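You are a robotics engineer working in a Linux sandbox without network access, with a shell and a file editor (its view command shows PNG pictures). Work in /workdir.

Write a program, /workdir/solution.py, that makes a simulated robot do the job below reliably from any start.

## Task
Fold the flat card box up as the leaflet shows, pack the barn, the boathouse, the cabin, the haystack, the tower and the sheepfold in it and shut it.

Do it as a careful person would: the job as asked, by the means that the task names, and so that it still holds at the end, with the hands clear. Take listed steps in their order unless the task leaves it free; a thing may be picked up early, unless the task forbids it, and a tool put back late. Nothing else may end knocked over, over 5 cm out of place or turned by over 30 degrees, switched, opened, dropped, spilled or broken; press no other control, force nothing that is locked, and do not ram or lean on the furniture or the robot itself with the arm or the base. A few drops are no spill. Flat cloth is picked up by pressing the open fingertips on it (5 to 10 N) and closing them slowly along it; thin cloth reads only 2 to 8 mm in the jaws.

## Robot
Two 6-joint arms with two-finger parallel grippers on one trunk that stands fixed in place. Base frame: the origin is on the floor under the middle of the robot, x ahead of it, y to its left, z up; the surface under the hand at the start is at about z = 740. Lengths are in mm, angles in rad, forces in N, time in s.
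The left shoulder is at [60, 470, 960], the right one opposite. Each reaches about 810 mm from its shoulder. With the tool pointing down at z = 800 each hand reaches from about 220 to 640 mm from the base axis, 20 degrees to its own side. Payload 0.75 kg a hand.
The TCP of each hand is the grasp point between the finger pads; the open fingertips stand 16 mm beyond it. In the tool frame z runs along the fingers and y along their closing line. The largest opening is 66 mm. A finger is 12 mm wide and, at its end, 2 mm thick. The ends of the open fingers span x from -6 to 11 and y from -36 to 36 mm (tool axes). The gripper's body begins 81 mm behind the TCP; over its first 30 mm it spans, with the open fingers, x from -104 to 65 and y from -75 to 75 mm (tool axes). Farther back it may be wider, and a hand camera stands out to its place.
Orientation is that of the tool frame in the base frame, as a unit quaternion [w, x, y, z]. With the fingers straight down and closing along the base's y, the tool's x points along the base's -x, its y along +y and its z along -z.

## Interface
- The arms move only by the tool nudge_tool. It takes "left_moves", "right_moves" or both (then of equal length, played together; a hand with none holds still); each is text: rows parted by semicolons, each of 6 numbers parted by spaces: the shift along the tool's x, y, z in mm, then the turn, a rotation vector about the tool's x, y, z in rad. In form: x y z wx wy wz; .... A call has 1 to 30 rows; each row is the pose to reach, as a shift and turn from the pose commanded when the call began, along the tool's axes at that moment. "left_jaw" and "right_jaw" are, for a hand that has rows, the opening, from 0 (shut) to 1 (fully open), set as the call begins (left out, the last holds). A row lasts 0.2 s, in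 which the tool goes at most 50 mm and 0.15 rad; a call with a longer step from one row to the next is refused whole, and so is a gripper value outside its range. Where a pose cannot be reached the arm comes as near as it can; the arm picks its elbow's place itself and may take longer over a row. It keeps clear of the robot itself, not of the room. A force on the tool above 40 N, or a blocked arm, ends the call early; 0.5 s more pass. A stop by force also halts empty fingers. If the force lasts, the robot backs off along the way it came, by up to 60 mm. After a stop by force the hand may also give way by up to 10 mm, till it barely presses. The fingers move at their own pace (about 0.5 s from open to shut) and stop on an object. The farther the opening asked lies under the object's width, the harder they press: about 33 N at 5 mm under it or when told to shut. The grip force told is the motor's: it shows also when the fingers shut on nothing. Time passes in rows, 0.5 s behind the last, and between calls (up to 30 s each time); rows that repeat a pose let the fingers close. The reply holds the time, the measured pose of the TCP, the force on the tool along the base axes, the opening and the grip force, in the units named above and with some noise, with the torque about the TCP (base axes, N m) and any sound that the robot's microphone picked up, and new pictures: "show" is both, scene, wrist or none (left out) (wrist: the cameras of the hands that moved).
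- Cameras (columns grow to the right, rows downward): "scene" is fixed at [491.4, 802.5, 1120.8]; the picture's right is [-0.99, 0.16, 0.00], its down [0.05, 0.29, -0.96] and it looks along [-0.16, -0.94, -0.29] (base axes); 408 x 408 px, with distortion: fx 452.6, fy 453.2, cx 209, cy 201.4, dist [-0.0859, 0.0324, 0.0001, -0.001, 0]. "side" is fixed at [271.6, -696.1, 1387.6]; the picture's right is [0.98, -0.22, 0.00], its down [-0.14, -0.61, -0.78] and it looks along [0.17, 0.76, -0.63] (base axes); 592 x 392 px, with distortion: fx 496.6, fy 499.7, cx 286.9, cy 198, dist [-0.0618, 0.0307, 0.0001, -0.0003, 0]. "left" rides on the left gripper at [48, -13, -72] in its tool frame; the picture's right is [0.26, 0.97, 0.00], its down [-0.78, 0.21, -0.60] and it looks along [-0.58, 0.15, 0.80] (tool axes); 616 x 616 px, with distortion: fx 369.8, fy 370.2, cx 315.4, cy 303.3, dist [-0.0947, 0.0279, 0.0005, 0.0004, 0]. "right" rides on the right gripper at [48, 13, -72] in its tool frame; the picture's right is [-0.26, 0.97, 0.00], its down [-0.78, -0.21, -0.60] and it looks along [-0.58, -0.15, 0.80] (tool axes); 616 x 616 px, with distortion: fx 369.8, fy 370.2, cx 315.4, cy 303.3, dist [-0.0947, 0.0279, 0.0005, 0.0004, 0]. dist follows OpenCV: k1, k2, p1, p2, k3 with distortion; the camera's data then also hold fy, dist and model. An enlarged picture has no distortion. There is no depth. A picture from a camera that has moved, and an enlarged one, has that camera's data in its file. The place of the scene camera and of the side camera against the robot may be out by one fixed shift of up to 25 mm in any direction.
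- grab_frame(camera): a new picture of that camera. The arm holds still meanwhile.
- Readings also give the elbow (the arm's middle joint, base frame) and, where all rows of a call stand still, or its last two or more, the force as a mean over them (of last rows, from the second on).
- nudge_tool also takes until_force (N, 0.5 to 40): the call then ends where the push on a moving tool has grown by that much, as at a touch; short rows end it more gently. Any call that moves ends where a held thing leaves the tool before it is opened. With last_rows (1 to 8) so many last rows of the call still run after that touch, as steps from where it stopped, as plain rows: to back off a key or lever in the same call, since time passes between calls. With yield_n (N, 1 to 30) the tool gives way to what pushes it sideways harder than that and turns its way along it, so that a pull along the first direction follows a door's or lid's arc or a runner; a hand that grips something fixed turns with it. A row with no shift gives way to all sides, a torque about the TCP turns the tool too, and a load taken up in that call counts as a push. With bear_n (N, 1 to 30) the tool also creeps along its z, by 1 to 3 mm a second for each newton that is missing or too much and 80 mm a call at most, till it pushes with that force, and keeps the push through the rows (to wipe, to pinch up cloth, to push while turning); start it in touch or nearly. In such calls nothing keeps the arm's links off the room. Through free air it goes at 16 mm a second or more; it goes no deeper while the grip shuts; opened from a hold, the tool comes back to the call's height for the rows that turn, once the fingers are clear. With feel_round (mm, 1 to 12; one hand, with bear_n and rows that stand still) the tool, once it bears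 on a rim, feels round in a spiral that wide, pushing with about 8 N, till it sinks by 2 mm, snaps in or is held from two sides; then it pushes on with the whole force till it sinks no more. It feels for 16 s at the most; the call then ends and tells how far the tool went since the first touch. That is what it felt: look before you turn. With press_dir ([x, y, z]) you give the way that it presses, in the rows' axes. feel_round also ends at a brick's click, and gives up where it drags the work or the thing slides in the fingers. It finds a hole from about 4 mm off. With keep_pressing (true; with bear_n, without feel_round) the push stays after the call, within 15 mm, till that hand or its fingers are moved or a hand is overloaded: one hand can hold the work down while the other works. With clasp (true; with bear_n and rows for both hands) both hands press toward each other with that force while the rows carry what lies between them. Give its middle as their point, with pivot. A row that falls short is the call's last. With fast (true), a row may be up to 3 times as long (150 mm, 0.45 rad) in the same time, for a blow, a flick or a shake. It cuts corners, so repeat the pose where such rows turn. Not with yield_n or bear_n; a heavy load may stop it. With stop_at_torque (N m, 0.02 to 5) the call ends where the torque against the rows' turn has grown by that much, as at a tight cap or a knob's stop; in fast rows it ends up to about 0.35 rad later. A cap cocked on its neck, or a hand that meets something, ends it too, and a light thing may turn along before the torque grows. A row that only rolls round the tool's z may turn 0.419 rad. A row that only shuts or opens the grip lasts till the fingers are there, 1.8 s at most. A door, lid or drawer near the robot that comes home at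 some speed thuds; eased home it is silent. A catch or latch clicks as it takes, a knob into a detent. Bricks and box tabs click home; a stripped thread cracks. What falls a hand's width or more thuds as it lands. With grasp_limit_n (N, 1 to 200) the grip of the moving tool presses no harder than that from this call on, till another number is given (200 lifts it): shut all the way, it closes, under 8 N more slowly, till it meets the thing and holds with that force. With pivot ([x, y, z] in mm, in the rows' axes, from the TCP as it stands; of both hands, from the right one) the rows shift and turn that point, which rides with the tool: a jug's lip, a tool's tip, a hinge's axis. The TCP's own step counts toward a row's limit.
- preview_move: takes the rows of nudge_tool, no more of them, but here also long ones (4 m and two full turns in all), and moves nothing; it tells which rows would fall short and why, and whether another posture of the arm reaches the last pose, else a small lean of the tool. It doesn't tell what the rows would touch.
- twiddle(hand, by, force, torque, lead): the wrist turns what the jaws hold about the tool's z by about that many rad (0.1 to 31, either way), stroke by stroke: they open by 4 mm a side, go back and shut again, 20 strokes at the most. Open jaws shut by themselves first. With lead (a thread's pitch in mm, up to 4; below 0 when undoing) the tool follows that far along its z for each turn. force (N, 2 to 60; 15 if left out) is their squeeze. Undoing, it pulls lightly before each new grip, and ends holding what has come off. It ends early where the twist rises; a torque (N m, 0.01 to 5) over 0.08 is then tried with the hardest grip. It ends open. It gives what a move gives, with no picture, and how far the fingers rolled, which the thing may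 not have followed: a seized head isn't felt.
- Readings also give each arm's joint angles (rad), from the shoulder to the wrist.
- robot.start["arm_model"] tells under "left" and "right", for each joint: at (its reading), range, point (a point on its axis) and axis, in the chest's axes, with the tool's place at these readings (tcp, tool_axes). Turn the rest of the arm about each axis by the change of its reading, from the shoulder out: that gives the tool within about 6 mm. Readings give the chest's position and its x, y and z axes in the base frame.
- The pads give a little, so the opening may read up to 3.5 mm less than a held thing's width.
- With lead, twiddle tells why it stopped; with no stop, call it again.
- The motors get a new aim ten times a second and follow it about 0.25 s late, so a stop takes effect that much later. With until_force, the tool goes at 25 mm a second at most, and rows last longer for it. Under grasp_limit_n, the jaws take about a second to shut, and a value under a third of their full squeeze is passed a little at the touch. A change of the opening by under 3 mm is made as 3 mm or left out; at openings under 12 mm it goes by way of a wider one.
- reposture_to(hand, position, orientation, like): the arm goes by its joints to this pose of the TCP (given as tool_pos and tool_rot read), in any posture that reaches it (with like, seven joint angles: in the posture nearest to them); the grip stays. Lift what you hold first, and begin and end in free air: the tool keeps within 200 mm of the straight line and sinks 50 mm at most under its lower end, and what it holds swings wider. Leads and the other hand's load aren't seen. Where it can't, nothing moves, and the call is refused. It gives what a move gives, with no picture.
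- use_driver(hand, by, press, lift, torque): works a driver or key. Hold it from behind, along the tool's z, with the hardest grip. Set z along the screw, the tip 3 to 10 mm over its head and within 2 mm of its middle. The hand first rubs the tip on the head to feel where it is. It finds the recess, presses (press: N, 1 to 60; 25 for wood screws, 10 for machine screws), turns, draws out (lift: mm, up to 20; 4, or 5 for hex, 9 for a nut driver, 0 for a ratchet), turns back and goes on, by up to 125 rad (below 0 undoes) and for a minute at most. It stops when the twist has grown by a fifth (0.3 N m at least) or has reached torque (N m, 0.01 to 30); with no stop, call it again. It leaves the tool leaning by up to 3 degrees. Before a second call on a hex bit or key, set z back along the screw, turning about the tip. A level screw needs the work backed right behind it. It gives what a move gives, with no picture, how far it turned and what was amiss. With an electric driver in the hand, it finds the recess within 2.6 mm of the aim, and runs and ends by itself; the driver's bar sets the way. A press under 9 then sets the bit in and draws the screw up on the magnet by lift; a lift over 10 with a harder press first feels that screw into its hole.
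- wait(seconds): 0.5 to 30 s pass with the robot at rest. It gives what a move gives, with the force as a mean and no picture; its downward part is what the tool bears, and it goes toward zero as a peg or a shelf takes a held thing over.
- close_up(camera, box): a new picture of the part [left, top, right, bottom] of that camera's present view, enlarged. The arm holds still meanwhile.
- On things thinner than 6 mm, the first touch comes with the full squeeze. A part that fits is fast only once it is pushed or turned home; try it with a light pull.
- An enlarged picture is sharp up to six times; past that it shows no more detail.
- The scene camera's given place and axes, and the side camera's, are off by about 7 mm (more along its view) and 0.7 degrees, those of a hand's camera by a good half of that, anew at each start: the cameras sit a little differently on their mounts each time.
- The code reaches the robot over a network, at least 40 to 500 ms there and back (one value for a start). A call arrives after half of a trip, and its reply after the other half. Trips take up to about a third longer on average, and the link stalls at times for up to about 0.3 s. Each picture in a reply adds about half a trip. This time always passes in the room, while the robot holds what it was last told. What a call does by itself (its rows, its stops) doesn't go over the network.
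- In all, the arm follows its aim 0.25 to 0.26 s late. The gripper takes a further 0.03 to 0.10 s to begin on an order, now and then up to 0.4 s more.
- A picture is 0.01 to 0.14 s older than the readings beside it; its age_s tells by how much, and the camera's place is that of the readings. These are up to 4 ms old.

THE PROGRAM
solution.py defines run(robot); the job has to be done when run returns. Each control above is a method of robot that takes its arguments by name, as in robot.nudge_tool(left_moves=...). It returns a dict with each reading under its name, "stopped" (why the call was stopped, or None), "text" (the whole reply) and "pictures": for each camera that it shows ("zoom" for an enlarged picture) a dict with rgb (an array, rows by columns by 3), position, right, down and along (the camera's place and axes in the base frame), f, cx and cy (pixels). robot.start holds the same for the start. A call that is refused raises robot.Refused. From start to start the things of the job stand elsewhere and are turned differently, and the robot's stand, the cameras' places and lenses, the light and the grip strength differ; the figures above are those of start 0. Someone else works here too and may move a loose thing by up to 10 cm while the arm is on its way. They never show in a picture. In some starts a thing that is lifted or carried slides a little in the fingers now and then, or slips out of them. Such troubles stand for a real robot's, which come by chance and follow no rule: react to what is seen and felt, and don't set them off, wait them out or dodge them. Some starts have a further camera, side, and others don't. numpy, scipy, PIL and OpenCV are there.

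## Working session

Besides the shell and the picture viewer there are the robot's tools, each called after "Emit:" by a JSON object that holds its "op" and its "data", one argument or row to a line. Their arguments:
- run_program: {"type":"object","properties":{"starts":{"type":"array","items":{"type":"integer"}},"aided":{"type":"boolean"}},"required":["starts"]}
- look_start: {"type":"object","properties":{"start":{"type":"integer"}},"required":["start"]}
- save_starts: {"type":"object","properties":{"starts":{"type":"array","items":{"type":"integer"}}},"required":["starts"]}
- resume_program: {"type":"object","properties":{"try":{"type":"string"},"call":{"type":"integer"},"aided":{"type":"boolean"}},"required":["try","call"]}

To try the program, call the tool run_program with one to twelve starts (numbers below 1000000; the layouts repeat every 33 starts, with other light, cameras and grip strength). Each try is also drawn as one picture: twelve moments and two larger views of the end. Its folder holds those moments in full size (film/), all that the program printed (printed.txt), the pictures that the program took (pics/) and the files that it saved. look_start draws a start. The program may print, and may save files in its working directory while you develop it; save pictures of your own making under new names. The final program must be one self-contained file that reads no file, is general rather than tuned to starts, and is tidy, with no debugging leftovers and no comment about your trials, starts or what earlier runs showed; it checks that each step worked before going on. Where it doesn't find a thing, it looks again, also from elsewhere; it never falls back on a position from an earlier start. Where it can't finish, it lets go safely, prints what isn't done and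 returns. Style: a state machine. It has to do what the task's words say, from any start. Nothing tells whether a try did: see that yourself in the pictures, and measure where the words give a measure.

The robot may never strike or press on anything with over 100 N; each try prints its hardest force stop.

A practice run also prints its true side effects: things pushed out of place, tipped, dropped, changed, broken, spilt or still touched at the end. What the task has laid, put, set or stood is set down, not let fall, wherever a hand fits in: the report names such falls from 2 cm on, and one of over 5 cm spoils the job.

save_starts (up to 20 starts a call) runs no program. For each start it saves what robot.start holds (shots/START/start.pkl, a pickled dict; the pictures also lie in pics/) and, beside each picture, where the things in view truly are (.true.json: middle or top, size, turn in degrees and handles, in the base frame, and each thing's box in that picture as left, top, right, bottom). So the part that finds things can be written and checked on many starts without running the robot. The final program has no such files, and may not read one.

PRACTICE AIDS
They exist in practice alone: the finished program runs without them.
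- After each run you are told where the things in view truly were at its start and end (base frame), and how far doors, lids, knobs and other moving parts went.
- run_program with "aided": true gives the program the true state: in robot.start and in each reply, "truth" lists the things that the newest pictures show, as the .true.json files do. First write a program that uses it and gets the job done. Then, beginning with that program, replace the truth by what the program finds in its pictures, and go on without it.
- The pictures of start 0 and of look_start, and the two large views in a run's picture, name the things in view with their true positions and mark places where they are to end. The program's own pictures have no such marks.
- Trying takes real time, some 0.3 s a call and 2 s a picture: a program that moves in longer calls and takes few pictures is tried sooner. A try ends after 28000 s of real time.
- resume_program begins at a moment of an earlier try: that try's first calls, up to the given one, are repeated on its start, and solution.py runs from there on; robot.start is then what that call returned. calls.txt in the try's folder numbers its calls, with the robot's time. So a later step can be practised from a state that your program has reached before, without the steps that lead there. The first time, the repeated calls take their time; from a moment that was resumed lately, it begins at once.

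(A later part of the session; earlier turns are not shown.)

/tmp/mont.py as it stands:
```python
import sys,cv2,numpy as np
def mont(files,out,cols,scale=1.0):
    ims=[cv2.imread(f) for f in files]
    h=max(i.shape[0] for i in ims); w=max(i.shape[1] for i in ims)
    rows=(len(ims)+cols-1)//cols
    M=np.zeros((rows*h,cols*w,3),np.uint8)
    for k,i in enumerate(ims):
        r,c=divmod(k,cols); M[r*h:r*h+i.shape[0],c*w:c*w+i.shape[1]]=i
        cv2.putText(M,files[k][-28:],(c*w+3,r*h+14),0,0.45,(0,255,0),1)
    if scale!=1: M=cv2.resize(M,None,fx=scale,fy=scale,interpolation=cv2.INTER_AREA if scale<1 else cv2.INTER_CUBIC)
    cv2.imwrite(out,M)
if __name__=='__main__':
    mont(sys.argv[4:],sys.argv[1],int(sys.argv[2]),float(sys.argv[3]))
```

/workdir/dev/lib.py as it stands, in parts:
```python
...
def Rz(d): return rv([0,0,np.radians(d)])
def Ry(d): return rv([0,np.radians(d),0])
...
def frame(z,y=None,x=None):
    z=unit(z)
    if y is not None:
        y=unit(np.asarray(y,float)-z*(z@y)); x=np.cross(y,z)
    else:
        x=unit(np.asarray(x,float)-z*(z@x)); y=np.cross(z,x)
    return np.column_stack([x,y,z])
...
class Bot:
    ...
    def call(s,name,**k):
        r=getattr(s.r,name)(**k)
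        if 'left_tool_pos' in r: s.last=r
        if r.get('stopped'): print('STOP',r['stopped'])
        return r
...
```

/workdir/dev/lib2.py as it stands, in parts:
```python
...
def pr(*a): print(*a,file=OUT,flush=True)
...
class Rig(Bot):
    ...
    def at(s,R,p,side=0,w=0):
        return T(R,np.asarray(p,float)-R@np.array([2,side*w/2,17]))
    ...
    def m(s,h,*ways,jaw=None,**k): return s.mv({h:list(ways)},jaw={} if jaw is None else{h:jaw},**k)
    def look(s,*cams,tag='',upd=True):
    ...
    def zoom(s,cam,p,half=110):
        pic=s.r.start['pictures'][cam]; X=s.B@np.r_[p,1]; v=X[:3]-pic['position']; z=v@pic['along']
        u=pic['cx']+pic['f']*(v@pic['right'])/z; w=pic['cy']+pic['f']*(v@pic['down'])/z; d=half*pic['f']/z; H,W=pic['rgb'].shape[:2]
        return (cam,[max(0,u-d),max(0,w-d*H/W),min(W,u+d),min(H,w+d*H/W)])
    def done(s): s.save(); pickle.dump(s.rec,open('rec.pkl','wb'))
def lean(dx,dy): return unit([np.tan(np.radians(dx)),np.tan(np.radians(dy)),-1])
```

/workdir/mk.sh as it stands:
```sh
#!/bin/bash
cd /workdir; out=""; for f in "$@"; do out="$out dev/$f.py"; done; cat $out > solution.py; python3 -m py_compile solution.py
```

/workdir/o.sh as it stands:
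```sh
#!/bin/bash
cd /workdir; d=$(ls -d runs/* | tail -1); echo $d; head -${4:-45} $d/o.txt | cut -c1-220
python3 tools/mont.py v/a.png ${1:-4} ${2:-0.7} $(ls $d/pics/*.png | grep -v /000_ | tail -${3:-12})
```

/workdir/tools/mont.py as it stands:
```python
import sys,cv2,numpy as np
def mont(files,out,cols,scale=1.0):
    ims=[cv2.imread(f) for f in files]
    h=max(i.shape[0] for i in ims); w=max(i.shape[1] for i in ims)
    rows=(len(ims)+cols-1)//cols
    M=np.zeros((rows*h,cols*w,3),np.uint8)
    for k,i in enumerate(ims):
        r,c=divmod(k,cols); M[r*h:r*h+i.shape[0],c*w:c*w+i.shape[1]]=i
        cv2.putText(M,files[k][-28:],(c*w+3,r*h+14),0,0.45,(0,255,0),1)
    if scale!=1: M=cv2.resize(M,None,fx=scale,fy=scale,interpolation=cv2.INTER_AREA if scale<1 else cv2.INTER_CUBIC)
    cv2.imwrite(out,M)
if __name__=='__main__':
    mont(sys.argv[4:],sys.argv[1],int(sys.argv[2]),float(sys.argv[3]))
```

```bash
cd /workdir && cat dev/lib.py dev/model.py dev/lib2.py dev/e5.py
```

```text
import time, pickle
import numpy as np, cv2
from scipy.spatial.transform import Rotation as Rot
np.set_printoptions(precision=1, suppress=True, linewidth=200)
def q2R(q): return Rot.from_quat([q[1],q[2],q[3],q[0]]).as_matrix()
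def R2q(R):
    q=Rot.from_matrix(R).as_quat(); return [float(q[3]),float(q[0]),float(q[1]),float(q[2])]
def rv(v): return Rot.from_rotvec(np.asarray(v,float)).as_matrix()
def vr(R): return Rot.from_matrix(R).as_rotvec()
def T(R=None,p=None):
    M=np.eye(4)
    if R is not None: M[:3,:3]=R
    if p is not None: M[:3,3]=p
    return M
def inv(M): return T(M[:3,:3].T,-M[:3,:3].T@M[:3,3])
def Rz(d): return rv([0,0,np.radians(d)])
def Ry(d): return rv([0,np.radians(d),0])
def Rx(d): return rv([np.radians(d),0,0])
DOWN=np.diag([-1.,1,-1])
def unit(v): v=np.asarray(v,float); return v/np.linalg.norm(v)
def frame(z,y=None,x=None):
    z=unit(z)
    if y is not None:
        y=unit(np.asarray(y,float)-z*(z@y)); x=np.cross(y,z)
    else:
        x=unit(np.asarray(x,float)-z*(z@x)); y=np.cross(z,x)
    return np.column_stack([x,y,z])
def interp(A,B,s):
    return T(A[:3,:3]@rv(s*vr(A[:3,:3].T@B[:3,:3])),A[:3,3]*(1-s)+B[:3,3]*s)
J=[0,1,3,4,5,6]
class Unreachable(Exception): pass
def _rz(a): c,s=np.cos(a),np.sin(a); return np.array([[c,-s,0],[s,c,0],[0,0,1.]])
def _ry(a): c,s=np.cos(a),np.sin(a); return np.array([[c,0,s],[0,1.,0],[-s,0,c]])
class Kin:
    def __init__(s,m,chest=0):
        s.m=np.sign(m['axis'][0][2]); s.rng=np.array(m['range'])[J]; s.base=np.array([60,-470*s.m,960.])
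        s.L1=np.hypot(60,300); s.a0=np.arctan2(60,300); s.L2=300; s.L3=199.8
    def fk(s,q,full=False):
        R1=_rz(s.m*q[0]); el=s.base+s.L1*(R1@_ry(q[1]+s.a0))[:,2]; R3=R1@_ry(q[1]+q[2]); w=el+s.L2*R3[:,2]
        R4=R3@_rz(s.m*q[3]); R=R4@_ry(q[4])@_rz(s.m*q[5]); A=T(R,w+s.L3*R[:,2])
        if not full: return A
        ax=np.array([[0,0,s.m],R1[:,1],R1[:,1],s.m*R3[:,2],R4[:,1],s.m*R[:,2]]); pt=np.array([s.base,s.base,el,w,w,w])
        return A,np.vstack([np.cross(ax,A[:3,3]-pt).T,ax.T]),pt
    def ik(s,G,q0=None):
        v=G[:3,3]-s.L3*G[:3,2]-s.base; d=np.linalg.norm(v); e=max(0,d-603); d=min(d,603)
        b=np.arccos(np.clip((d*d-s.L1**2-s.L2**2)/(2*s.L1*s.L2),-1,1))
        q2=np.arctan2(np.hypot(v[0],v[1]),v[2])-np.arctan2(s.L2*np.sin(b),s.L1+s.L2*np.cos(b))-s.a0; q3=b+s.a0; az=np.arctan2(v[1],v[0])
        W=(_rz(az)@_ry(q2+q3)).T@G[:3,:3]
        q=np.array([s.m*az,q2,q3,s.m*np.arctan2(W[1,2],W[0,2]),np.arccos(np.clip(W[2,2],-1,1)),s.m*np.arctan2(W[2,1],-W[2,0])])
        e+=200*np.abs(q-np.clip(q,s.rng[:,0]+.02,s.rng[:,1]-.02)).sum()
        return q,e
class Bot:
    def __init__(s,robot):
        s.r=robot; s.last=robot.start; s.log=[]
        st=robot.start
        s.kin={h:Kin(st['arm_model'][h],np.array(st['chest position'])) for h in('left','right')} if 'arm_model' in st else None
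        s.cmd={h:s.read(h) for h in('left','right')}
    def read(s,h,r=None):
        r=r or s.last; return T(q2R(r[h+'_tool_rot']),r[h+'_tool_pos'])
    def q(s,h): return np.array(s.last[h+'_joint angles'])[J]
    def f(s,h): return np.array(s.last[h+'_ft_force'])
    def call(s,name,**k):
        r=getattr(s.r,name)(**k)
        if 'left_tool_pos' in r: s.last=r
        if r.get('stopped'): print('STOP',r['stopped'])
        return r
    def rows(s,h,poses):
        C=inv(s.cmd[h]); out=[]
        for P in poses:
            D=C@P; out.append(' '.join('%.2f'%v for v in D[:3,3])+' '+' '.join('%.4f'%v for v in vr(D[:3,:3])))
        return ';'.join(out)
    def path(s,paths,jaw={},step=30,ang=0.12,hold=0,**k):
        """paths: hand -> list of way poses (equal lengths)"""
        hs=list(paths); seq={h:[] for h in hs}; cur={h:s.cmd[h] for h in hs}
        for i in range(len(paths[hs[0]])):
            n=max(max(np.linalg.norm(paths[h][i][:3,3]-cur[h][:3,3])/step,np.linalg.norm(vr(cur[h][:3,:3].T@paths[h][i][:3,:3]))/ang) for h in hs)
            n=max(1,int(np.ceil(n)))
            for h in hs:
                seq[h]+=[interp(cur[h],paths[h][i],(j+1)/n) for j in range(n)]; cur[h]=paths[h][i]
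        for h in hs: seq[h]+=[seq[h][-1]]*hold
        N=len(seq[hs[0]])
        for i in range(0,N,30):
            a=dict(k)
            if i+30<N: a.pop('show',None)
            for h in hs:
                a[h+'_moves']=s.rows(h,seq[h][i:i+30])
                if h in jaw and i==0: a[h+'_jaw']=jaw[h]
            r=s.call('nudge_tool',**a)
            for h in hs: s.cmd[h]=seq[h][i:i+30][-1]
            if r.get('stopped'):
                for h in hs: s.cmd[h]=s.read(h)
                break
        return r
    def go(s,h,P,jaw=None,**k):
        return s.path({h:[P]},jaw={} if jaw is None else {h:jaw},**k)
    def repost(s,h,P,like=None):
        k={} if like is None else dict(like=[float(v) for v in np.insert(like,2,0)])
        r=s.call('reposture_to',hand=h,position=[float(v) for v in P[:3,3]],orientation=R2q(P[:3,:3]),**k); s.cmd[h]=P.copy(); return r
    def snap(s,cam,tag='',box=None):
        r=s.r.grab_frame(camera=cam) if box is None else s.r.close_up(camera=cam,box=[int(b) for b in box])
        pic=list(r['pictures'].values())[0]
        s.log.append(dict(tag=tag,cam=cam,pic=pic,truth=r.get('truth'),last={k:v for k,v in s.last.items() if k not in('pictures','truth')},cmd=dict(s.cmd),reply={k:v for k,v in r.items() if k not in('pictures','truth')}))
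        return r
    def save(s,name='log.pkl'): pickle.dump(s.log,open(name,'wb'))
def things(r):
    t=r['truth']
    if isinstance(t,dict):
        if 'things' in t: t=t['things']
        else: t=[x for v in t.values() for x in (v['things'] if isinstance(v,dict) else v)]
    return {x['name'].replace('flat card box ',''):x for x in t}
# name: parent, hinge point (flat), axis, outline (flat, counter-clockwise or not)
def _mir(p): return [(-x,y) for x,y in p][::-1]
def _sym(p): return p+_mir(p)
_SIDE=[(81.5,-73.4),(130.5,-73.4),(130.5,73.4),(81.5,73.4)]
_FE=[(84.8,-73.4),(84.8,-132.8),(118.6,-132.8),(128.6,-112.7),(128.6,-73.4)]
_BE=[(84.8,73.4),(128.6,73.4),(128.6,110.2),(118.5,130.2),(84.8,130.2)]
_WG=[(77,132.4),(87.1,134.8),(98.1,144),(108.8,159.3),(118,177.5),(118,246.7),(77,263)]
PANELS={'floor':(None,(0,0),(1,0),_sym([(81.5,-76.5),(81.5,76.5)])),
 'RS':('floor',(81.5,0),(0,-1),_SIDE),'LS':('floor',(-81.5,0),(0,1),_mir(_SIDE)),
 'RFE':('RS',(106.6,-73.4),(-1,0),_FE),'LFE':('LS',(-106.6,-73.4),(-1,0),_mir(_FE)),
 'RBE':('RS',(106.6,73.4),(1,0),_BE),'LBE':('LS',(-106.6,73.4),(1,0),_mir(_BE)),
 'FW':('floor',(0,-76.5),(-1,0),_sym([(82.9,-125.6),(82.9,-82),(81.5,-76.5)])),
 'WT':('FW',(0,-125.6),(-1,0),_sym([(78.7,-132.4),(78.7,-125.6)])),
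 'IW':('WT',(0,-132.4),(-1,0),_sym([(26,-179),(28,-182),(59,-182),(61,-179),(75.9,-179),(78.7,-132.4)])),
 'BW':('floor',(0,76.5),(1,0),_sym([(81.4,76.5),(81.4,125.7)])),
 'lid':('BW',(0,125.7),(1,0),_sym([(77,125.7),(77,268.6)])),
 'RLW':('lid',(77,197.3),(0,-1),_WG),'LLW':('lid',(-77,197.3),(0,1),_mir(_WG)),
 'LF':('lid',(0,268.6),(1,0),_sym([(72.7,268.6),(60.5,310.2)]))}
def panel_poses(ang):
    out={}
    for n,(par,p,ax,_) in PANELS.items():
        if par is None: out[n]=np.eye(4); continue
        R=cv2.Rodrigues(np.radians(ang.get(n,0.))*np.array([ax[0],ax[1],0.]))[0]; c=np.array([p[0],p[1],1.5])
        out[n]=out[par]@T(R,c-R@c)
    return out
def onp(n,ang,x,y,z=1.5): return (panel_poses(ang)[n]@np.array([x,y,z,1.]))[:3]
OUT=open('o.txt','w')
def pr(*a): print(*a,file=OUT,flush=True)
CAL={19:dict(left=[-1.36,-1.28,1.44,3.97,-1.19,-0.6],right=[-2.25,-0.25,0.3,4.73,0.91,-2.84],box=(369,-51,1.7))}
KP=np.array([127,260,230,40,130,15.])
DZ={'left':-3.5,'right':1.5}
class Rig(Bot):
    def __init__(s,robot,start=19):
        Bot.__init__(s,robot); c=CAL[start]
        s.dq={h:np.radians(c[h]) for h in('left','right')}; s.B=T(Rz(c['box'][2]),[c['box'][0],c['box'][1],740])
        s.sg={h:np.zeros(6) for h in s.dq}; s.qd={h:s.qt(h) for h in s.dq}; s.Fd={h:np.zeros(3) for h in s.dq}; s.rec=[]; s.ang={}; s.ts={'left':0,'right':0}
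        s.w={h:s.last[h+'_gripper_width'] for h in s.dq}
    def qt(s,h): return s.kin[h].ik(s.read(h),s.q(h))[0]+s.dq[h]
    def Bh(s,h): return T(None,[0,0,-DZ[h]])@s.B
    def pose(s,h): return inv(s.Bh(h))@s.kin[h].fk(s.qt(h))
    def tip(s,h,side=0):
        return (s.pose(h)@np.array([2,side*s.last[h+'_gripper_width']/2,17,1]))[:3]
    def at(s,R,p,side=0,w=0):
        return T(R,np.asarray(p,float)-R@np.array([2,side*w/2,17]))
    def lag(s,h,q):
        A,_,pt=s.kin[h].fk(q,True); r=np.linalg.norm((0.5*(A[:3,3]+pt[3])-pt[1])[:2]); up=np.clip(1.25+(r-430)/130*0.75,1,2.2)
        g=s.sg[h]; f=np.array([.15,(up+.75)/2,.42,.15,.3,.15]); b=np.array([0,-(up-.75)/2,0,0,0,0])
        return np.radians(b+f*g)
    def plan(s,h,poses,forces):
        K=s.kin[h]; out=[]
        for P,F in zip(poses,forces):
            q,e=K.ik(s.Bh(h)@P,s.qd[h])
            if e>0.5: s.done(); raise Unreachable('%s %s %.1f %s'%(h,P[:3,3],e,np.degrees(q)))
            s.sg[h]=np.clip(s.sg[h]+(q-s.qd[h])/np.radians(0.08),-1,1); s.qd[h]=q
            Jm=K.fk(q,True)[1]; d=Jm[:3].T@(s.B[:3,:3]@F)/1000/KP
            out.append(K.fk(q-s.dq[h]+s.lag(h,q)+d))
        return out
    def mv(s,ways,jaw={},step=20,ang=0.1,hold=0,**k):
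        """ways: hand -> list of pose or (pose,force), box frame"""
        hs=list(ways); seq={h:[] for h in hs}; fs={h:[] for h in hs}; cur={h:inv(s.Bh(h))@s.kin[h].fk(s.qd[h]) for h in hs}
        for i in range(len(ways[hs[0]])):
            tg={h:ways[h][i] if isinstance(ways[h][i],tuple) else(ways[h][i],np.zeros(3)) for h in hs}
            n=max(max(np.linalg.norm(tg[h][0][:3,3]-cur[h][:3,3])/step,np.linalg.norm(vr(cur[h][:3,:3].T@tg[h][0][:3,:3]))/ang,np.linalg.norm(tg[h][1]-s.Fd[h])/2) for h in hs)
            n=max(1,int(np.ceil(n)))
            for h in hs:
                F=np.array(tg[h][1],float)
                seq[h]+=[interp(cur[h],tg[h][0],(j+1)/n) for j in range(n)]; fs[h]+=[s.Fd[h]+(F-s.Fd[h])*(j+1)/n for j in range(n)]
                cur[h]=tg[h][0]; s.Fd[h]=F
        r=s.path({h:s.plan(h,seq[h],fs[h]) for h in hs},jaw={h:j/66 for h,j in jaw.items()},step=48,ang=0.145,hold=hold,**k)
        if r.get('stopped'):
            for h in s.dq: s.cmd[h]=s.read(h); s.qd[h]=s.qt(h); s.Fd[h]=np.zeros(3)
        s.rec.append((dict(s.cmd),dict(s.qd),{k:v for k,v in s.last.items() if k not in('pictures','truth')}))
        return r
    def m(s,h,*ways,jaw=None,**k): return s.mv({h:list(ways)},jaw={} if jaw is None else{h:jaw},**k)
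    def look(s,*cams,tag='',upd=True):
        o={}; ab=lambda n:''.join(w[0] for w in n.split()).upper() if ' ' in n else n; TH={}
        for c in cams:
            r=s.snap(c,tag) if isinstance(c,str) else s.snap(c[0],tag,c[1]); th=things(r)
            TH.update({ab(n):t for n,t in th.items() if 'now' in t})
            if 'flat card box' in th: s.tb=th['flat card box']
        o={n:t['now'] for n,t in TH.items()}; s.ang.update(o); PP=panel_poses(s.ang); A=[[0,0,1.5]]; W=[s.tb['centre']]
        for n,t in TH.items():
            par=PANELS[n][0]
            if par=='floor' or (par in o and (PANELS[par][0]=='floor' or PANELS[par][0] in o)): A.append((PP[par]@np.r_[PANELS[n][1],1.5,1])[:3]); W.append(t['pivot'])
        A=np.array(A,float)[:,:2]; W=np.array(W,float)[:,:2]; a=A-A.mean(0); w=W-W.mean(0); y0=np.radians(s.tb['yaw'])
        yaw=np.arctan2((a[:,0]*w[:,1]-a[:,1]*w[:,0]).sum()+3000*np.sin(y0),(a*w).sum()+3000*np.cos(y0)); R=Rz(np.degrees(yaw))
        if upd and s.tb['tilt']<3: s.B=T(R,np.r_[W.mean(0)-R[:2,:2]@A.mean(0),740])
        pr(tag,' '.join('%s=%.0f'%(n,a) for n,a in sorted(o.items()) if abs(a)>0.6),'| box',s.B[:2,3],'%.1f'%np.degrees(yaw),'z',s.tb['centre'][2],'t',s.tb['tilt'],'| L',s.tip('left',s.ts['left']),s.f('left'),'R',s.tip('right',s.ts['right']),s.f('right'))
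    def zoom(s,cam,p,half=110):
        pic=s.r.start['pictures'][cam]; X=s.B@np.r_[p,1]; v=X[:3]-pic['position']; z=v@pic['along']
        u=pic['cx']+pic['f']*(v@pic['right'])/z; w=pic['cy']+pic['f']*(v@pic['down'])/z; d=half*pic['f']/z; H,W=pic['rgb'].shape[:2]
        return (cam,[max(0,u-d),max(0,w-d*H/W),min(W,u+d),min(H,w+d*H/W)])
    def done(s): s.save(); pickle.dump(s.rec,open('rec.pkl','wb'))
def lean(dx,dy): return unit([np.tan(np.radians(dx)),np.tan(np.radians(dy)),-1])
def run(robot):
    b=Rig(robot); b.ts['right']=1
    RL=frame(lean(0,-35),y=[1,0,0]); 
    if RL[1,0]<0: RL=RL@Rz(180)
    b.m('left',b.at(RL,[0,20,120]),b.at(RL,[0,-10,10]),jaw=66); b.m('left',(b.at(RL,[0,-10,3]),[0,0,-12]),step=4)
    b.m('left',(b.at(RL,[-70,-50,3]),[0,0,-12]),step=8); b.look('side',tag='drag'); b.m('left',b.at(RL,[0,-10,25])); b.m('left',b.at(RL,[0,-30,12]),(b.at(RL,[0,-30,4]),[0,0,-14]),step=4)
    Z=b.zoom('side',[100,-30,20],90)
    for tilt,ly,F in((25,0,4),(40,10,4),(15,0,7)):
        RR=frame(lean(-tilt,ly),y=[1,0,0]); y=-55; pr('tilt',tilt,ly,F)
        b.m('right',b.at(RR,[142,y,70],1,66),b.at(RR,[140,y,8],1,66),jaw=66)
        b.m('right',(b.at(RR,[138,y,0],1,66),[0,0,-3]),(b.at(RR,[131,y,0],1,66),[-1,0,-3]),(b.at(RR,[130,y,0],1,66),[-F,0,-2]),step=3)
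        b.look(Z,tag='edge')
        for a0,a1 in((0,8),(8,16),(16,30),(30,45)):
            w=[]
            for a in np.radians(np.linspace(a0,a1,5)[1:]):
                u=np.array([np.cos(a),0,np.sin(a)]); w.append((b.at(RR,np.array([81.5,y,0])+48*u,1,66),-F*u))
            b.m('right',*w,step=3); b.look(Z,tag='a%d'%a1)
            if b.ang['RS']<1 and a1>10: break
        b.m('right',b.at(RR,[142,y,70],1,66)); b.look(Z,tag='rel')
        if b.ang['RS']>5: break
    b.done()
```

View /workdir/start0/pics/000_side.png

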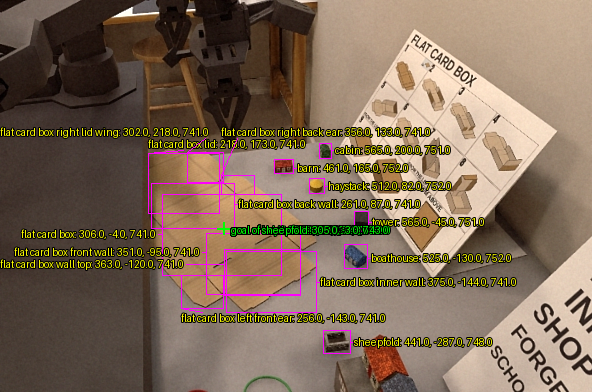

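```bash
cd /workdir && ls runs/014_start19 runs/014_start19/* | head -60; cat runs/014_start19/printed.txt | head -20; cat runs/014_start19/o.txt | cut -c1-200; python3 -c "
import json
d=json.load(open('shots/19/pics/000_side.true.json'))
print(json.dumps(d)[:2500])"
```

```text
runs/014_start19/calls.txt
runs/014_start19/film.png
runs/014_start19/log.pkl
runs/014_start19/o.txt
runs/014_start19/printed.txt
runs/014_start19/rec.pkl
runs/014_start19/solution.py

runs/014_start19:
calls.txt
film
film.png
log.pkl
o.txt
pics
printed.txt
rec.pkl
solution.py

runs/014_start19/film:
00_0s.png
01_5s.png
02_10s.png
03_16s.png
04_22s.png
05_27s.png
06_27s.png
07_33s.png
08_38s.png
09_45s.png
10_50s.png
11_56s.png

runs/014_start19/pics:
000_left.json
000_left.png
000_right.json
000_right.png
000_scene.json
000_scene.png
000_side.json
000_side.png
006_side.json
006_side.png
013_zoom.json
013_zoom.png
015_zoom.json
015_zoom.png
018_zoom.json
018_zoom.png
020_zoom.json
020_zoom.png
024_zoom.json
024_zoom.png
026_zoom.json
026_zoom.png
029_zoom.json
029_zoom.png
031_zoom.json
031_zoom.png
drag  | box [324.1 -87.4] -0.1 z 741.0 t 0 | L [-9.  -9.8  5.1] [ 1.4 10.2 19.2] R [ 55.6 -46.3 224.3] [-0.3 -0.5 -0.5]
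tilt 25 0 4
edge  | box [321.2 -87.5] -0.4 z 741.0 t 0 | L [  4.1 -29.3   5.1] [-0.5  5.3 22. ] R [132.4 -52.8   1.2] [6.  2.  0.6]
a8  | box [320.4 -87.9] -0.6 z 741.0 t 0 | L [  4.5 -29.2   5.2] [ 0.   3.  20.1] R [123.1 -50.4   4.3] [ 4.2  4.1 -3. ]
a16  | box [320.4 -87.9] -0.6 z 741.0 t 0 | L [  4.5 -29.2   5.1] [-0.1  3.5 20.5] R [119.5 -51.7   9.3] [ 5.4  4.4 -1.9]
rel  | box [320.4 -87.9] -0.6 z 741.0 t 0 | L [  4.5 -29.2   5.1] [-1.1  3.8 20.9] R [141.9 -55.1  68.3] [-0.1  0.  -1. ]
tilt 40 10 4
edge  | box [320.4 -88.1] -0.6 z 741.0 t 0 | L [  4.6 -29.2   5. ] [-1.6  3.5 21. ] R [131.  -52.7   2.4] [9.3 4.  2.3]
a8  | box [320.4 -88.1] -0.6 z 741.0 t 0 | L [  4.6 -29.2   5. ] [-0.3  3.9 20.3] R [123.4 -50.9   5.7] [ 4.9  3.1 -2.1]
a16  | box [320.4 -88.1] -0.6 z 741.0 t 0 | L [  4.6 -29.3   5. ] [-0.5  3.8 21.1] R [121.5 -51.7   8.7] [ 4.9  3.8 -3.3]
rel  | box [320.4 -88.1] -0.6 z 741.0 t 0 | L [  4.5 -29.3   5. ] [-1.3  3.  20. ] R [141.2 -55.5  65.8] [-4.5 -2.5 -0.2]
tilt 15 0 7
edge  | box [320.3 -88.4] -0.4 z 741.0 t 0 | L [  4.5 -29.2   5. ] [-1.5  6.1 21.9] R [129.6 -54.7   0.4] [11.6  3.4  0.4]
a8 RS=1 | box [318.3 -88.9] -1.0 z 741.0 t 0 | L [  5.3 -28.9   5.1] [-0.1  0.5 17.8] R [119.5 -47.1   4.5] [ 4.4  2.9 -1.8]
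a16  | box [318.3 -88.9] -1.0 z 741.0 t 0 | L [  5.4 -28.9   5.1] [-1.7  3.3 19.3] R [114.  -50.2   6.8] [ 4.4  3.3 -2.5]
rel  | box [318.3 -89. ] -0.9 z 741.0 t 0 | L [  5.5 -28.9   5. ] [-2.4  2.5 19. ] R [141.6 -55.8  68.1] [-0.5 -0.1 -2.3]
{"time_s": 0.0, "things": [{"name": "flat card box", "centre": [369.0, -51.0, 741.0], "size": [163.0, 153.0, 3.0], "yaw": 2.0, "tilt": 0, "foot_top_z": [740.0, 743.0], "box": [239, 128, 363, 230]}, {"name": "barn", "centre": [539.0, -30.0, 752.0], "size": [38.0, 24.0, 24.0], "yaw": 32.0, "tilt": 0, "foot_top_z": [740.0, 764.0], "box": [213, 216, 237, 245]}, {"name": "flat card box inside", "top": [369.0, -49.0, 743.0], "size": [136.0, 116.0], "yaw": 2.0}, {"name": "boathouse", "centre": [575.0, 189.0, 752.0], "size": [34.0, 22.0, 24.0], "yaw": -65.0, "tilt": 0, "foot_top_z": [740.0, 764.0], "box": [270, 338, 299, 366]}, {"name": "cabin", "centre": [493.0, -312.0, 751.0], "size": [28.0, 20.0, 22.0], "yaw": 58.0, "tilt": 0, "foot_top_z": [740.0, 762.0], "box": [163, 104, 176, 123]}, {"name": "haystack", "centre": [578.0, 82.0, 752.0], "size": [28.0, 28.0, 24.0], "yaw": -3.0, "tilt": 0, "foot_top_z": [740.0, 764.0], "box": [233, 286, 252, 306]}, {"name": "tower", "centre": [577.0, -117.0, 751.0], "size": [30.0, 24.0, 22.0], "yaw": 35.0, "tilt": 0, "foot_top_z": [740.0, 762.0], "box": [169, 192, 190, 216]}, {"name": "sheepfold", "centre": [568.0, 28.0, 748.0], "size": [34.0, 24.0, 17.0], "yaw": -149.0, "tilt": 0, "foot_top_z": [740.0, 757.0], "box": [218, 252, 242, 280]}, {"name": "flat card box wall top", "centre": [373.0, -180.0, 741.0], "moves": "turns", "axis": [-1.0, -0.03, 0.0], "pivot": [372.0, -177.0, 741.0], "now": -0.0, "shut_open": [90.0, 0.0], "box": [224, 111, 293, 152]}, {"name": "flat card box front wall", "centre": [372.0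, -152.0, 741.0], "moves": "turns", "axis": [-1.0, -0.03, 0.0], "pivot": [371.0, -128.0, 741.0], "now": -0.0, "shut_open": [90.0, 0.0], "box": [224, 112, 310, 170]}, {"name": "flat card box inner wall", "centre": [373.0, -208.0, 741.0], "handles": [[374.0, -224.0, 741.0]], "moves": "turns", "axis": [-1.0, -0.03, 0.0], "pivot": [373.0, -183.0, 741.0], "now": 0.0, "shut_open": [90.0, 0.0], "box": [212, 98, 291, 150]}, {"name": "flat card box right front ear", "centre": [478.0, -150.0, 741.0], "handles": [[474.0, -173.0, 741.0]], "moves": "turns", "axis": [-1.0, -0.03, 0.0], "pivot": [478.0, -121.0, 741.0], "now": -0.0, "shut_open": [90.0, 0.0], "box": [205, 151, 239, 184]}, {"name": "flat card box left front ear", "centre": [266.0, -156.0, 741.0], "handles": [[276.0, -179.0, 741.0]], "moves": "turns", "axis": [-1.0, -0.03, 0.0], "pivot": [264.0, -127.0, 741.0], "now": -0.0, "shut_open": [90.0, 0.0], "box": [294, 102, 330, 128]}, 
```

```bash
cd /workdir && python3 - <<'E'
import json,glob,numpy as np
H={}
for s in range(40):
    for f in glob.glob(f'shots/{s}/pics/*.true.json'):
        d=json.load(open(f))['things']
        b=[t for t in d if t['name']=='flat card box']
        if not b: continue
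        b=b[0]; c=np.array(b['centre']); a=np.radians(b['yaw']); R=np.array([[np.cos(a),np.sin(a),0],[-np.sin(a),np.cos(a),0],[0,0,1]])
        for t in d:
            for h in t.get('handles',[]):
                H.setdefault(t['name'],[]).append(R@(np.array(h)-c))
            if 'now' in t: H.setdefault(t['name']+' now',[]).append([t['now'],0,0])
for k,v in sorted(H.items()): v=np.array(v); print(k,len(v),v.mean(0).round(1),v.std(0).round(1))
E
cat runs/014_start19/calls.txt | cut -c1-150 | head -12
```

```text
flat card box back wall now 144 [0. 0. 0.] [0. 0. 0.]
flat card box front wall now 120 [0. 0. 0.] [0. 0. 0.]
flat card box inner wall 128 [-1.000e-01 -1.728e+02  0.000e+00] [0.9 0.4 0. ]
flat card box inner wall now 128 [0. 0. 0.] [0. 0. 0.]
flat card box left back ear 44 [-95.8 121.9   0. ] [0.6 0.8 0. ]
flat card box left back ear now 44 [0. 0. 0.] [0. 0. 0.]
flat card box left front ear 68 [ -96.3 -125.1    0. ] [0.9 0.6 0. ]
flat card box left front ear now 68 [0. 0. 0.] [0. 0. 0.]
flat card box left lid wing 48 [-109.7  211.9    0. ] [1.  0.8 0. ]
flat card box left lid wing now 48 [0. 0. 0.] [0. 0. 0.]
flat card box left side now 40 [0. 0. 0.] [0. 0. 0.]
flat card box lid flap 48 [1.000e-01 3.019e+02 0.000e+00] [1.6 0.3 0. ]
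flat card box lid flap now 48 [0. 0. 0.] [0. 0. 0.]
flat card box lid now 116 [0. 0. 0.] [0. 0. 0.]
flat card box right back ear 108 [101.8 121.6   0. ] [0.8 0.8 0. ]
flat card box right back ear now 108 [0. 0. 0.] [0. 0. 0.]
flat card box right front ear 92 [ 101.5 -125.4    0. ] [0.8 0.7 0. ]
flat card box right front ear now 92 [0. 0. 0.] [0. 0. 0.]
flat card box right lid wing 100 [110.4 211.5   0. ] [1.2 0.7 0. ]
flat card box right lid wing now 100 [0. 0. 0.] [0. 0. 0.]
flat card box right side now 72 [0. 0. 0.] [0. 0. 0.]
flat card box wall top now 124 [0. 0. 0.] [0. 0. 0.]
1 5.3 s nudge_tool
2 7.4 s nudge_tool
3 10.4 s nudge_tool
4 10.7 s grab_frame
5 12.9 s nudge_tool
6 16.3 s nudge_tool
7 21.6 s nudge_tool
8 24.0 s nudge_tool
9 24.3 s close_up
10 26.3 s nudge_tool
11 26.7 s close_up
12 28.5 s nudge_tool
```

View /workdir/runs/014_start19/film.png

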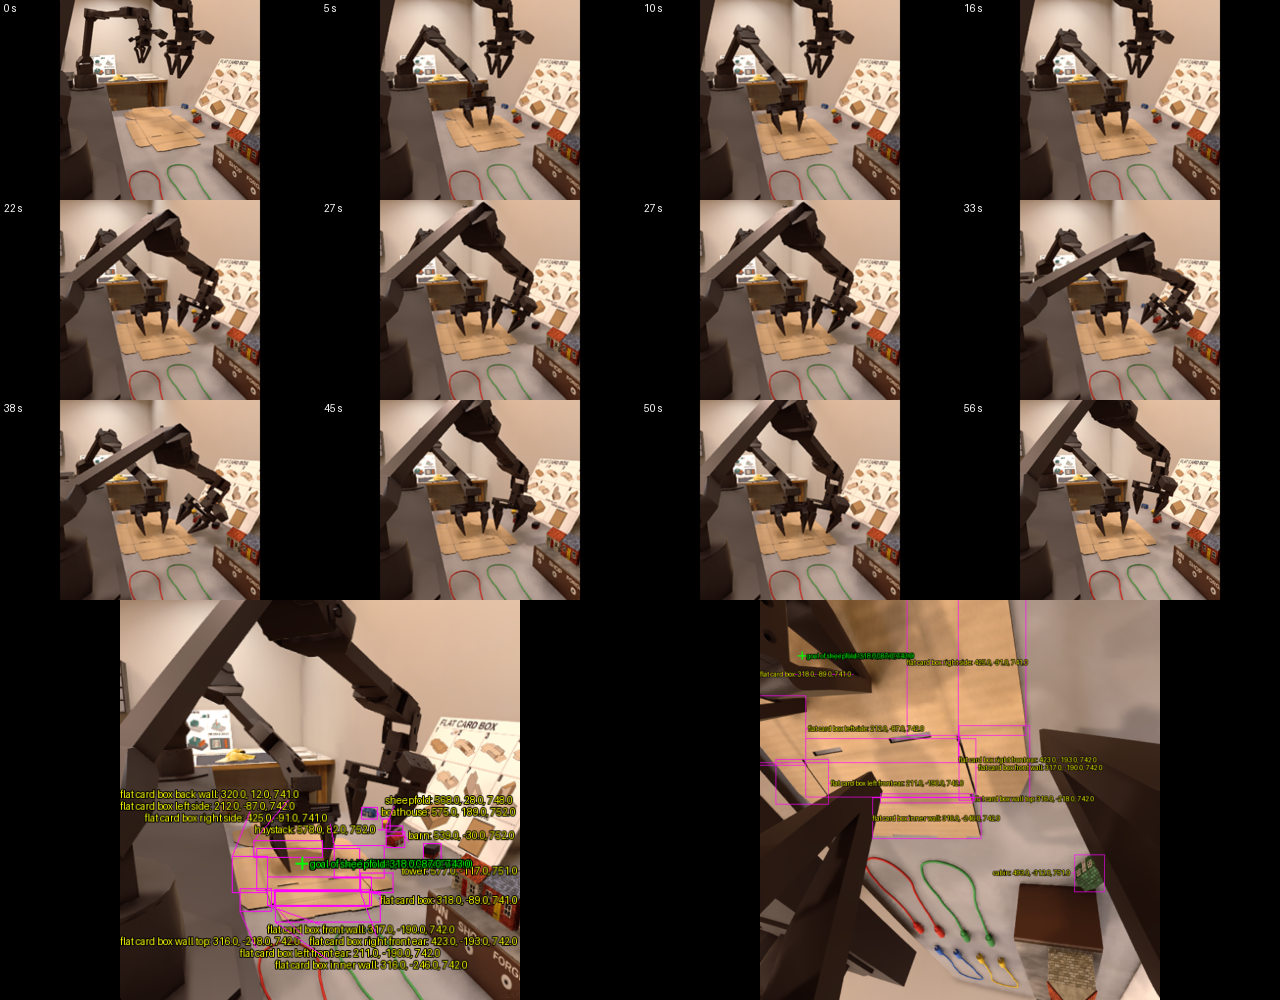

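```bash
cd /workdir && cat > dev/e6.py <<'E'
def run(robot):
    b=Rig(robot); b.ts['right']=1
    RL=frame(lean(0,-35),y=[1,0,0]); 
    if RL[1,0]<0: RL=RL@Rz(180)
    b.m('left',b.at(RL,[0,20,120]),b.at(RL,[0,-10,10]),jaw=66); b.m('left',(b.at(RL,[0,-10,3]),[0,0,-12]),step=4)
    b.m('left',(b.at(RL,[-70,-50,3]),[0,0,-12]),step=8); b.look('side',tag='drag'); b.m('left',b.at(RL,[0,-10,25])); b.m('left',b.at(RL,[0,-30,12]),(b.at(RL,[0,-30,4]),[0,0,-18]),step=4)
    Z=b.zoom('side',[120,-45,10],50)
    for tilt,P,F,rot in((0,10,8,0),(3,10,14,1),(15,18,8,0),(15,18,14,0)):
        RR=frame(lean(-tilt,0),y=[1,0,0]); y=-45; pr('tilt',tilt,P,F)
        b.m('right',b.at(RR,[142,y,50],1,66),b.at(RR,[138,y,8],1,66),jaw=66)
        b.m('right',(b.at(RR,[135,y,0],1,66),[0,0,-3]),(b.at(RR,[131,y,0],1,66),[-3,0,-3]),(b.at(RR,[130,y,0],1,66),[-3,0,-P]),(b.at(RR,[130,y,0],1,66),[-F,0,-P]),step=3)
        b.look(Z,tag='edge')
        for a0,a1 in((0,3),(3,10),(10,20),(20,35)):
            w=[]
            for a in np.linspace(a0,a1,3)[1:]:
                u=Ry(-a)[:,0]; w.append((b.at(Ry(-a*rot)@RR,np.array([81.5,y,0])+48*u,1,66),-F*u))
            b.m('right',*w,step=3); b.look(Z,tag='a%d'%a1)
            if b.ang['RS']<1 and a1>5: break
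        b.m('right',b.at(RR,[142,y,50],1,66)); b.look(Z,tag='rel')
        if b.ang['RS']>5: break
    b.done()
E
./mk.sh lib model lib2 e6
```

```text
(no output)
```

Emit:
{"op": "run_program", "data": {
  "starts": [19],
  "aided": true
}}

```text
start 19: the program ran to its end; ended at 65 s after 39 calls; force stops 0; side effects: post box is still touched; picture: runs/015_start19/film.png
truly, at the start (base frame, mm): flat card box middle [369.0, -51.0, 741.0], turned 2.0 degrees; barn middle [539.0, -30.0, 752.0], turned 32.0 degrees; flat card box inside top [369.0, -49.0, 743.0], turned 2.0 degrees; boathouse middle [575.0, 189.0, 752.0], turned -65.0 degrees; cabin middle [493.0, -312.0, 751.0], turned 58.0 degrees; haystack middle [578.0, 82.0, 752.0], turned -3.0 degrees; tower middle [577.0, -117.0, 751.0], turned 35.0 degrees; sheepfold middle [568.0, 28.0, 748.0], turned -149.0 degrees; flat card box wall top middle [373.0, -180.0, 741.0], turned to -0.0 degrees (shut 90.0, open 0.0); flat card box front wall middle [372.0, -152.0, 741.0], turned to -0.0 degrees (shut 90.0, open 0.0); flat card box inner wall middle [373.0, -208.0, 741.0], turned to 0.0 degrees (shut 90.0, open 0.0); flat card box right front ear middle [478.0, -150.0, 741.0], turned to -0.0 degrees (shut 90.0, open 0.0); flat card box left front ear middle [266.0, -156.0, 741.0], turned to -0.0 degrees (shut 90.0, open 0.0); flat card box lid middle [363.0, 146.0, 741.0], turned to 0.0 degrees (shut 90.0, open 0.0); flat card box left lid wing middle [267.0, 147.0, 741.0], turned to 0.0 degrees (shut 90.0, open 0.0); flat card box back wall middle [366.0, 50.0, 741.0], turned to -0.0 degrees (shut 90.0, open 0.0)
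truly, at the end (base frame, mm): flat card box middle [311.0, -89.0, 741.0], turned -2.0 degrees; barn middle [539.0, -30.0, 752.0], turned 32.0 degrees; flat card box inside top [311.0, -87.0, 743.0], turned -2.0 degrees; boathouse middle [575.0, 189.0, 752.0], turned -65.0 degrees; cabin middle [493.0, -312.0, 751.0], turned 58.0 degrees; haystack middle [578.0, 82.0, 752.0], turned -3.0 degrees; tower middle [577.0, -117.0, 751.0], turned 35.0 degrees; sheepfold middle [568.0, 28.0, 748.0], turned -149.0 degrees; flat card box right side middle [416.0, -94.0, 747.0], turned to 12.0 degrees (shut 90.0, open 0.0); flat card box front wall middle [306.0, -190.0, 742.0], turned to 0.0 degrees (shut 90.0, open 0.0); flat card box right front ear middle [412.0, -196.0, 747.0], turned to 0.0 degrees (shut 90.0, open 0.0); flat card box wall top middle [305.0, -218.0, 742.0], turned to -0.0 degrees (shut 90.0, open 0.0); flat card box left side middle [205.0, -84.0, 742.0], turned to 0.0 degrees (shut 90.0, open 0.0); flat card box back wall middle [315.0, 12.0, 741.0], turned to 0.0 degrees (shut 90.0, open 0.0); flat card box inner wall middle [304.0, -246.0, 742.0], turned to -0.0 degrees (shut 90.0, open 0.0); flat card box left front ear middle [201.0, -187.0, 742.0], turned to 0.0 degrees (shut 90.0, open 0.0)
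truly, parts that move: flat card box wall top turns from 90 (shut) to 0 (open) degrees: -0 at the start, -0 to -0 on the way, -0 at the end; flat card box front wall turns from 90 (shut) to 0 (open) degrees: -0 at the start, -0 to 0.1 on the way, 0 at the end; flat card box inner wall turns from 90 (shut) to 0 (open) degrees: 0 at the start, 0 to 0 on the way, -0 at the end; flat card box right front ear turns from 90 (shut) to 0 (open) degrees: -0 at the start, -0 to -0 on the way, 0 at the end; flat card box left front ear turns from 90 (shut) to 0 (open) degrees: -0 at the start, -0 to -0 on the way, 0 at the end; flat card box lid turns from 90 (shut) to 0 (open) degrees: 0 at the start, 0 to 0 on the way, 0 at the end; flat card box left lid wing turns from 90 (shut) to 0 (open) degrees: 0 at the start, 0 to 0 on the way, 0 at the end; flat card box back wall turns from 90 (shut) to 0 (open) degrees: -0 at the start, -0 to -0 on the way, 0 at the end
```

```bash
cd /workdir && ./o.sh 4 0.5 16
```

```text
runs/015_start19
drag  | box [323.7 -86.3] -1.2 z 741.0 t 0 | L [ -8.2 -10.    5.1] [ 2.4  9.3 18.6] R [ 56.8 -46.2 224.3] [-0.3 -0.5 -0.5]
tilt 0 10 8
edge  | box [320.  -86.6] -1.6 z 741.0 t 0 | L [  4.3 -28.1   5. ] [-2.8  7.  25.7] R [130.7 -42.3   2.6] [10.9  2.5  8.3]
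a3  | box [320.  -86.7] -1.6 z 741.0 t 0 | L [  4.4 -28.1   5. ] [-2.2  7.4 25.8] R [120.3 -41.3   2.7] [4.4 2.1 0.2]
a10  | box [320.  -86.7] -1.6 z 741.0 t 0 | L [  4.4 -28.1   5. ] [-2.   6.6 25.4] R [116.  -41.    2.7] [ 3.9  3.2 -1.6]
rel  | box [320.  -86.7] -1.6 z 741.0 t 0 | L [  4.4 -28.1   5. ] [-2.6  6.4 25.3] R [141.6 -46.   48.1] [-0.1 -0.1 -1.2]
tilt 3 10 14
edge  | box [317.8 -87.4] -1.7 z 741.0 t 0 | L [  5.  -28.1   5.3] [-3.7  4.9 23.5] R [130.2 -45.1  -0.1] [17.4  0.9  4.1]
a3 RS=3 | box [314.2 -87.9] -2.1 z 741.0 t 0 | L [  6.7 -28.2   5.2] [-3.6  4.9 24.4] R [129.9 -44.7   2.1] [18.1  0.9 -0.5]
a10 RS=12 | box [311.8 -88.4] -2.4 z 741.0 t 0 | L [  7.7 -28.2   5.3] [-3.9  4.  24. ] R [129.4 -43.9  10.4] [16.8  0.8  2.7]
a20  | box [311.6 -88.4] -2.5 z 741.0 t 0 | L [  7.  -30.4   6.7] [-5.3  5.8 23.9] R [125.  -45.4  25.7] [ 1.6 -2.3  8.7]
rel  | box [311.6 -88.5] -2.5 z 741.0 t 0 | L [  8.  -28.6   5.2] [-2.2  4.  24.9] R [140.7 -45.4  50.1] [-2.8 -2.7  1.1]
tilt 15 18 8
edge  | box [311.6 -88.5] -2.5 z 741.0 t 0 | L [  8.  -28.6   5.1] [-3.3  3.4 25.7] R [130.  -44.9   0.5] [11.   2.7  8.2]
a3 RS=2 | box [311.4 -88.6] -2.5 z 741.0 t 0 | L [  7.7 -28.7   5.2] [-3.4  4.1 25.1] R [129.2 -45.2   1.7] [13.5  1.9 -3. ]
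a10 RS=8 | box [311.2 -88.6] -2.5 z 741.0 t 0 | L [  7.8 -29.    5.4] [-3.3  3.7 24.1] R [129.2 -45.3   7.1] [14.6  3.3 -3.7]
a20 RS=17 | box [311.  -88.8] -2.6 z 741.0 t 0 | L [  7.8 -28.8   5.4] [-3.3  2.9 23.8] R [128.  -44.9  14.3] [15.3  3.9 -2.8]
a35 RS=34 | box [310.8 -89.2] -2.5 z 741.0 t 0 | L [  7.9 -28.5   5.4] [-3.5  2.4 25. ] R [122.5 -44.6  26.8] [14.   3.  -1.3]
rel RS=12 | box [310.7 -89.3] -2.4 z 741.0 t 0 | L [  8.1 -28.4   5.3] [-3.   1.8 22.9] R [141.8 -45.4  48.8] [-4.3 -3.7  0.7]
```

```bash
cd /workdir
cat > dev/e7.py <<'E'
def run(robot):
    b=Rig(robot); b.ts['right']=1
    RL=frame(lean(15,-35),y=[1,0,0]); 
    if RL[1,0]<0: RL=RL@Rz(180)
    RL=frame(lean(0,-35),y=RL[:,1]*[1,0,0])
    b.m('left',b.at(RL,[0,20,120]),b.at(RL,[0,-10,10]),jaw=66); b.m('left',(b.at(RL,[0,-10,3]),[0,0,-12]),step=4)
    b.m('left',(b.at(RL,[-50,-50,3]),[0,0,-12]),step=8); b.look('side',tag='drag'); b.m('left',b.at(RL,[0,-10,25])); b.m('left',b.at(RL,[-10,10,12]),(b.at(RL,[-10,10,4]),[0,0,-18]),step=4)
    Z=b.zoom('side',[90,-45,30],110); W=20
    for tilt,ly,P,F in((15,20,18,8),(15,10,18,8),(15,0,18,8)):
        RR=frame(lean(-tilt,ly),y=[1,0,0]); y=-45; pr('tilt',tilt,P,F)
        b.m('right',b.at(RR,[142,y,50],1,W),b.at(RR,[138,y,8],1,W),jaw=W)
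        b.m('right',(b.at(RR,[135,y,0],1,W),[0,0,-3]),(b.at(RR,[131,y,0],1,W),[-3,0,-3]),(b.at(RR,[130,y,0],1,W),[-3,0,-P]),(b.at(RR,[130,y,0],1,W),[-F,0,-P]),step=3)
        b.look(Z,tag='edge')
        for a0,a1,r,f in((0,20,48,F),(20,45,48,F),(45,60,40,3)):
            w=[]
            for a in np.linspace(a0,a1,6)[1:]:
                u=Ry(-a)[:,0]; w.append((b.at(RR,np.array([81.5,y,0])+48*u,1,W),-F*u))
            if a1==60: w=[(b.at(RR,[112,y,26],1,W),[-3,0,1]),(b.at(RR,[100,y,30],1,W),[-3,0,1])]
            b.m('right',*w,step=3); b.look(Z,tag='a%d'%a1)
            if b.ang['RS']<1 and a1>5: break
        if b.ang['RS']>5: break
        b.m('right',b.at(RR,[142,y,50],1,W)); b.look(Z,tag='rel')
    def P(a,r=38,off=1.5): return np.array([81.5,y,1.5])+Ry(-a)@np.array([r,0,-off])
    for a in(90,110,125,140):
        b.m('right',(b.at(RR,P(a-15),1,W),4*Ry(-a+15)[:,2]),(b.at(RR,P(a),1,W),4*Ry(-a)[:,2]),step=4,jaw=W); b.look(Z,tag='push%d'%a)
        b.m('right',b.at(RR,P(a-20),1,W),b.at(RR,P(a-38),1,W),step=4); b.look(Z,tag='rel')
    b.call('wait',seconds=30); b.look(Z,tag='wait')
    b.done()
E
./mk.sh lib model lib2 e7
```

```text
(no output)
```

Emit:
{"op": "run_program", "data": {
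  "starts": [19],
  "aided": true
}}

```text
start 19: the program ran to its end; ended at 119 s after 47 calls; force stops 0; side effects: post box is still touched; picture: runs/016_start19/film.png
truly, at the start (base frame, mm): flat card box middle [369.0, -51.0, 741.0], turned 2.0 degrees; barn middle [539.0, -30.0, 752.0], turned 32.0 degrees; flat card box inside top [369.0, -49.0, 743.0], turned 2.0 degrees; boathouse middle [575.0, 189.0, 752.0], turned -65.0 degrees; cabin middle [493.0, -312.0, 751.0], turned 58.0 degrees; haystack middle [578.0, 82.0, 752.0], turned -3.0 degrees; tower middle [577.0, -117.0, 751.0], turned 35.0 degrees; sheepfold middle [568.0, 28.0, 748.0], turned -149.0 degrees; flat card box wall top middle [373.0, -180.0, 741.0], turned to -0.0 degrees (shut 90.0, open 0.0); flat card box front wall middle [372.0, -152.0, 741.0], turned to -0.0 degrees (shut 90.0, open 0.0); flat card box inner wall middle [373.0, -208.0, 741.0], turned to 0.0 degrees (shut 90.0, open 0.0); flat card box right front ear middle [478.0, -150.0, 741.0], turned to -0.0 degrees (shut 90.0, open 0.0); flat card box left front ear middle [266.0, -156.0, 741.0], turned to -0.0 degrees (shut 90.0, open 0.0); flat card box lid middle [363.0, 146.0, 741.0], turned to 0.0 degrees (shut 90.0, open 0.0); flat card box left lid wing middle [267.0, 147.0, 741.0], turned to 0.0 degrees (shut 90.0, open 0.0); flat card box back wall middle [366.0, 50.0, 741.0], turned to -0.0 degrees (shut 90.0, open 0.0)
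truly, at the end (base frame, mm): flat card box middle [332.0, -90.0, 741.0], turned -1.0 degrees; barn middle [539.0, -30.0, 752.0], turned 32.0 degrees; flat card box inside top [332.0, -88.0, 743.0], turned -1.0 degrees; boathouse middle [575.0, 189.0, 752.0], turned -65.0 degrees; cabin middle [493.0, -312.0, 751.0], turned 58.0 degrees; haystack middle [578.0, 82.0, 752.0], turned -3.0 degrees; tower middle [577.0, -117.0, 751.0], turned 35.0 degrees; sheepfold middle [568.0, 28.0, 748.0], turned -149.0 degrees; flat card box right side middle [438.0, -92.0, 744.0], turned to 5.4 degrees (shut 90.0, open 0.0); flat card box right front ear middle [436.0, -194.0, 744.0], turned to 0.0 degrees (shut 90.0, open 0.0); flat card box back wall middle [333.0, 11.0, 742.0], turned to 0.0 degrees (shut 90.0, open 0.0); flat card box left side middle [226.0, -88.0, 742.0], turned to 0.0 degrees (shut 90.0, open 0.0); flat card box front wall middle [330.0, -191.0, 742.0], turned to 0.0 degrees (shut 90.0, open 0.0); flat card box wall top middle [330.0, -219.0, 742.0], turned to -0.0 degrees (shut 90.0, open 0.0); flat card box left back ear middle [228.0, 13.0, 742.0], turned to 0.1 degrees (shut 90.0, open 0.0); flat card box inner wall middle [329.0, -246.0, 742.0], turned to -0.0 degrees (shut 90.0, open 0.0)
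truly, parts that move: flat card box wall top turns from 90 (shut) to 0 (open) degrees: -0 at the start, -0 to -0 on the way, -0 at the end; flat card box front wall turns from 90 (shut) to 0 (open) degrees: -0 at the start, -0 to -0 on the way, 0 at the end; flat card box inner wall turns from 90 (shut) to 0 (open) degrees: 0 at the start, 0 to 0 on the way, -0 at the end; flat card box right front ear turns from 90 (shut) to 0 (open) degrees: -0 at the start, -0 to -0 on the way, 0 at the end; flat card box left front ear turns from 90 (shut) to 0 (open) degrees: -0 at the start, -0 to -0 on the way, 0 at the end; flat card box lid turns from 90 (shut) to 0 (open) degrees: 0 at the start, 0 to 0 on the way, 0 at the end; flat card box left lid wing turns from 90 (shut) to 0 (open) degrees: 0 at the start, 0 to 0 on the way, 0 at the end; flat card box back wall turns from 90 (shut) to 0 (open) degrees: -0 at the start, -0 to -0 on the way, 0 at the end
```

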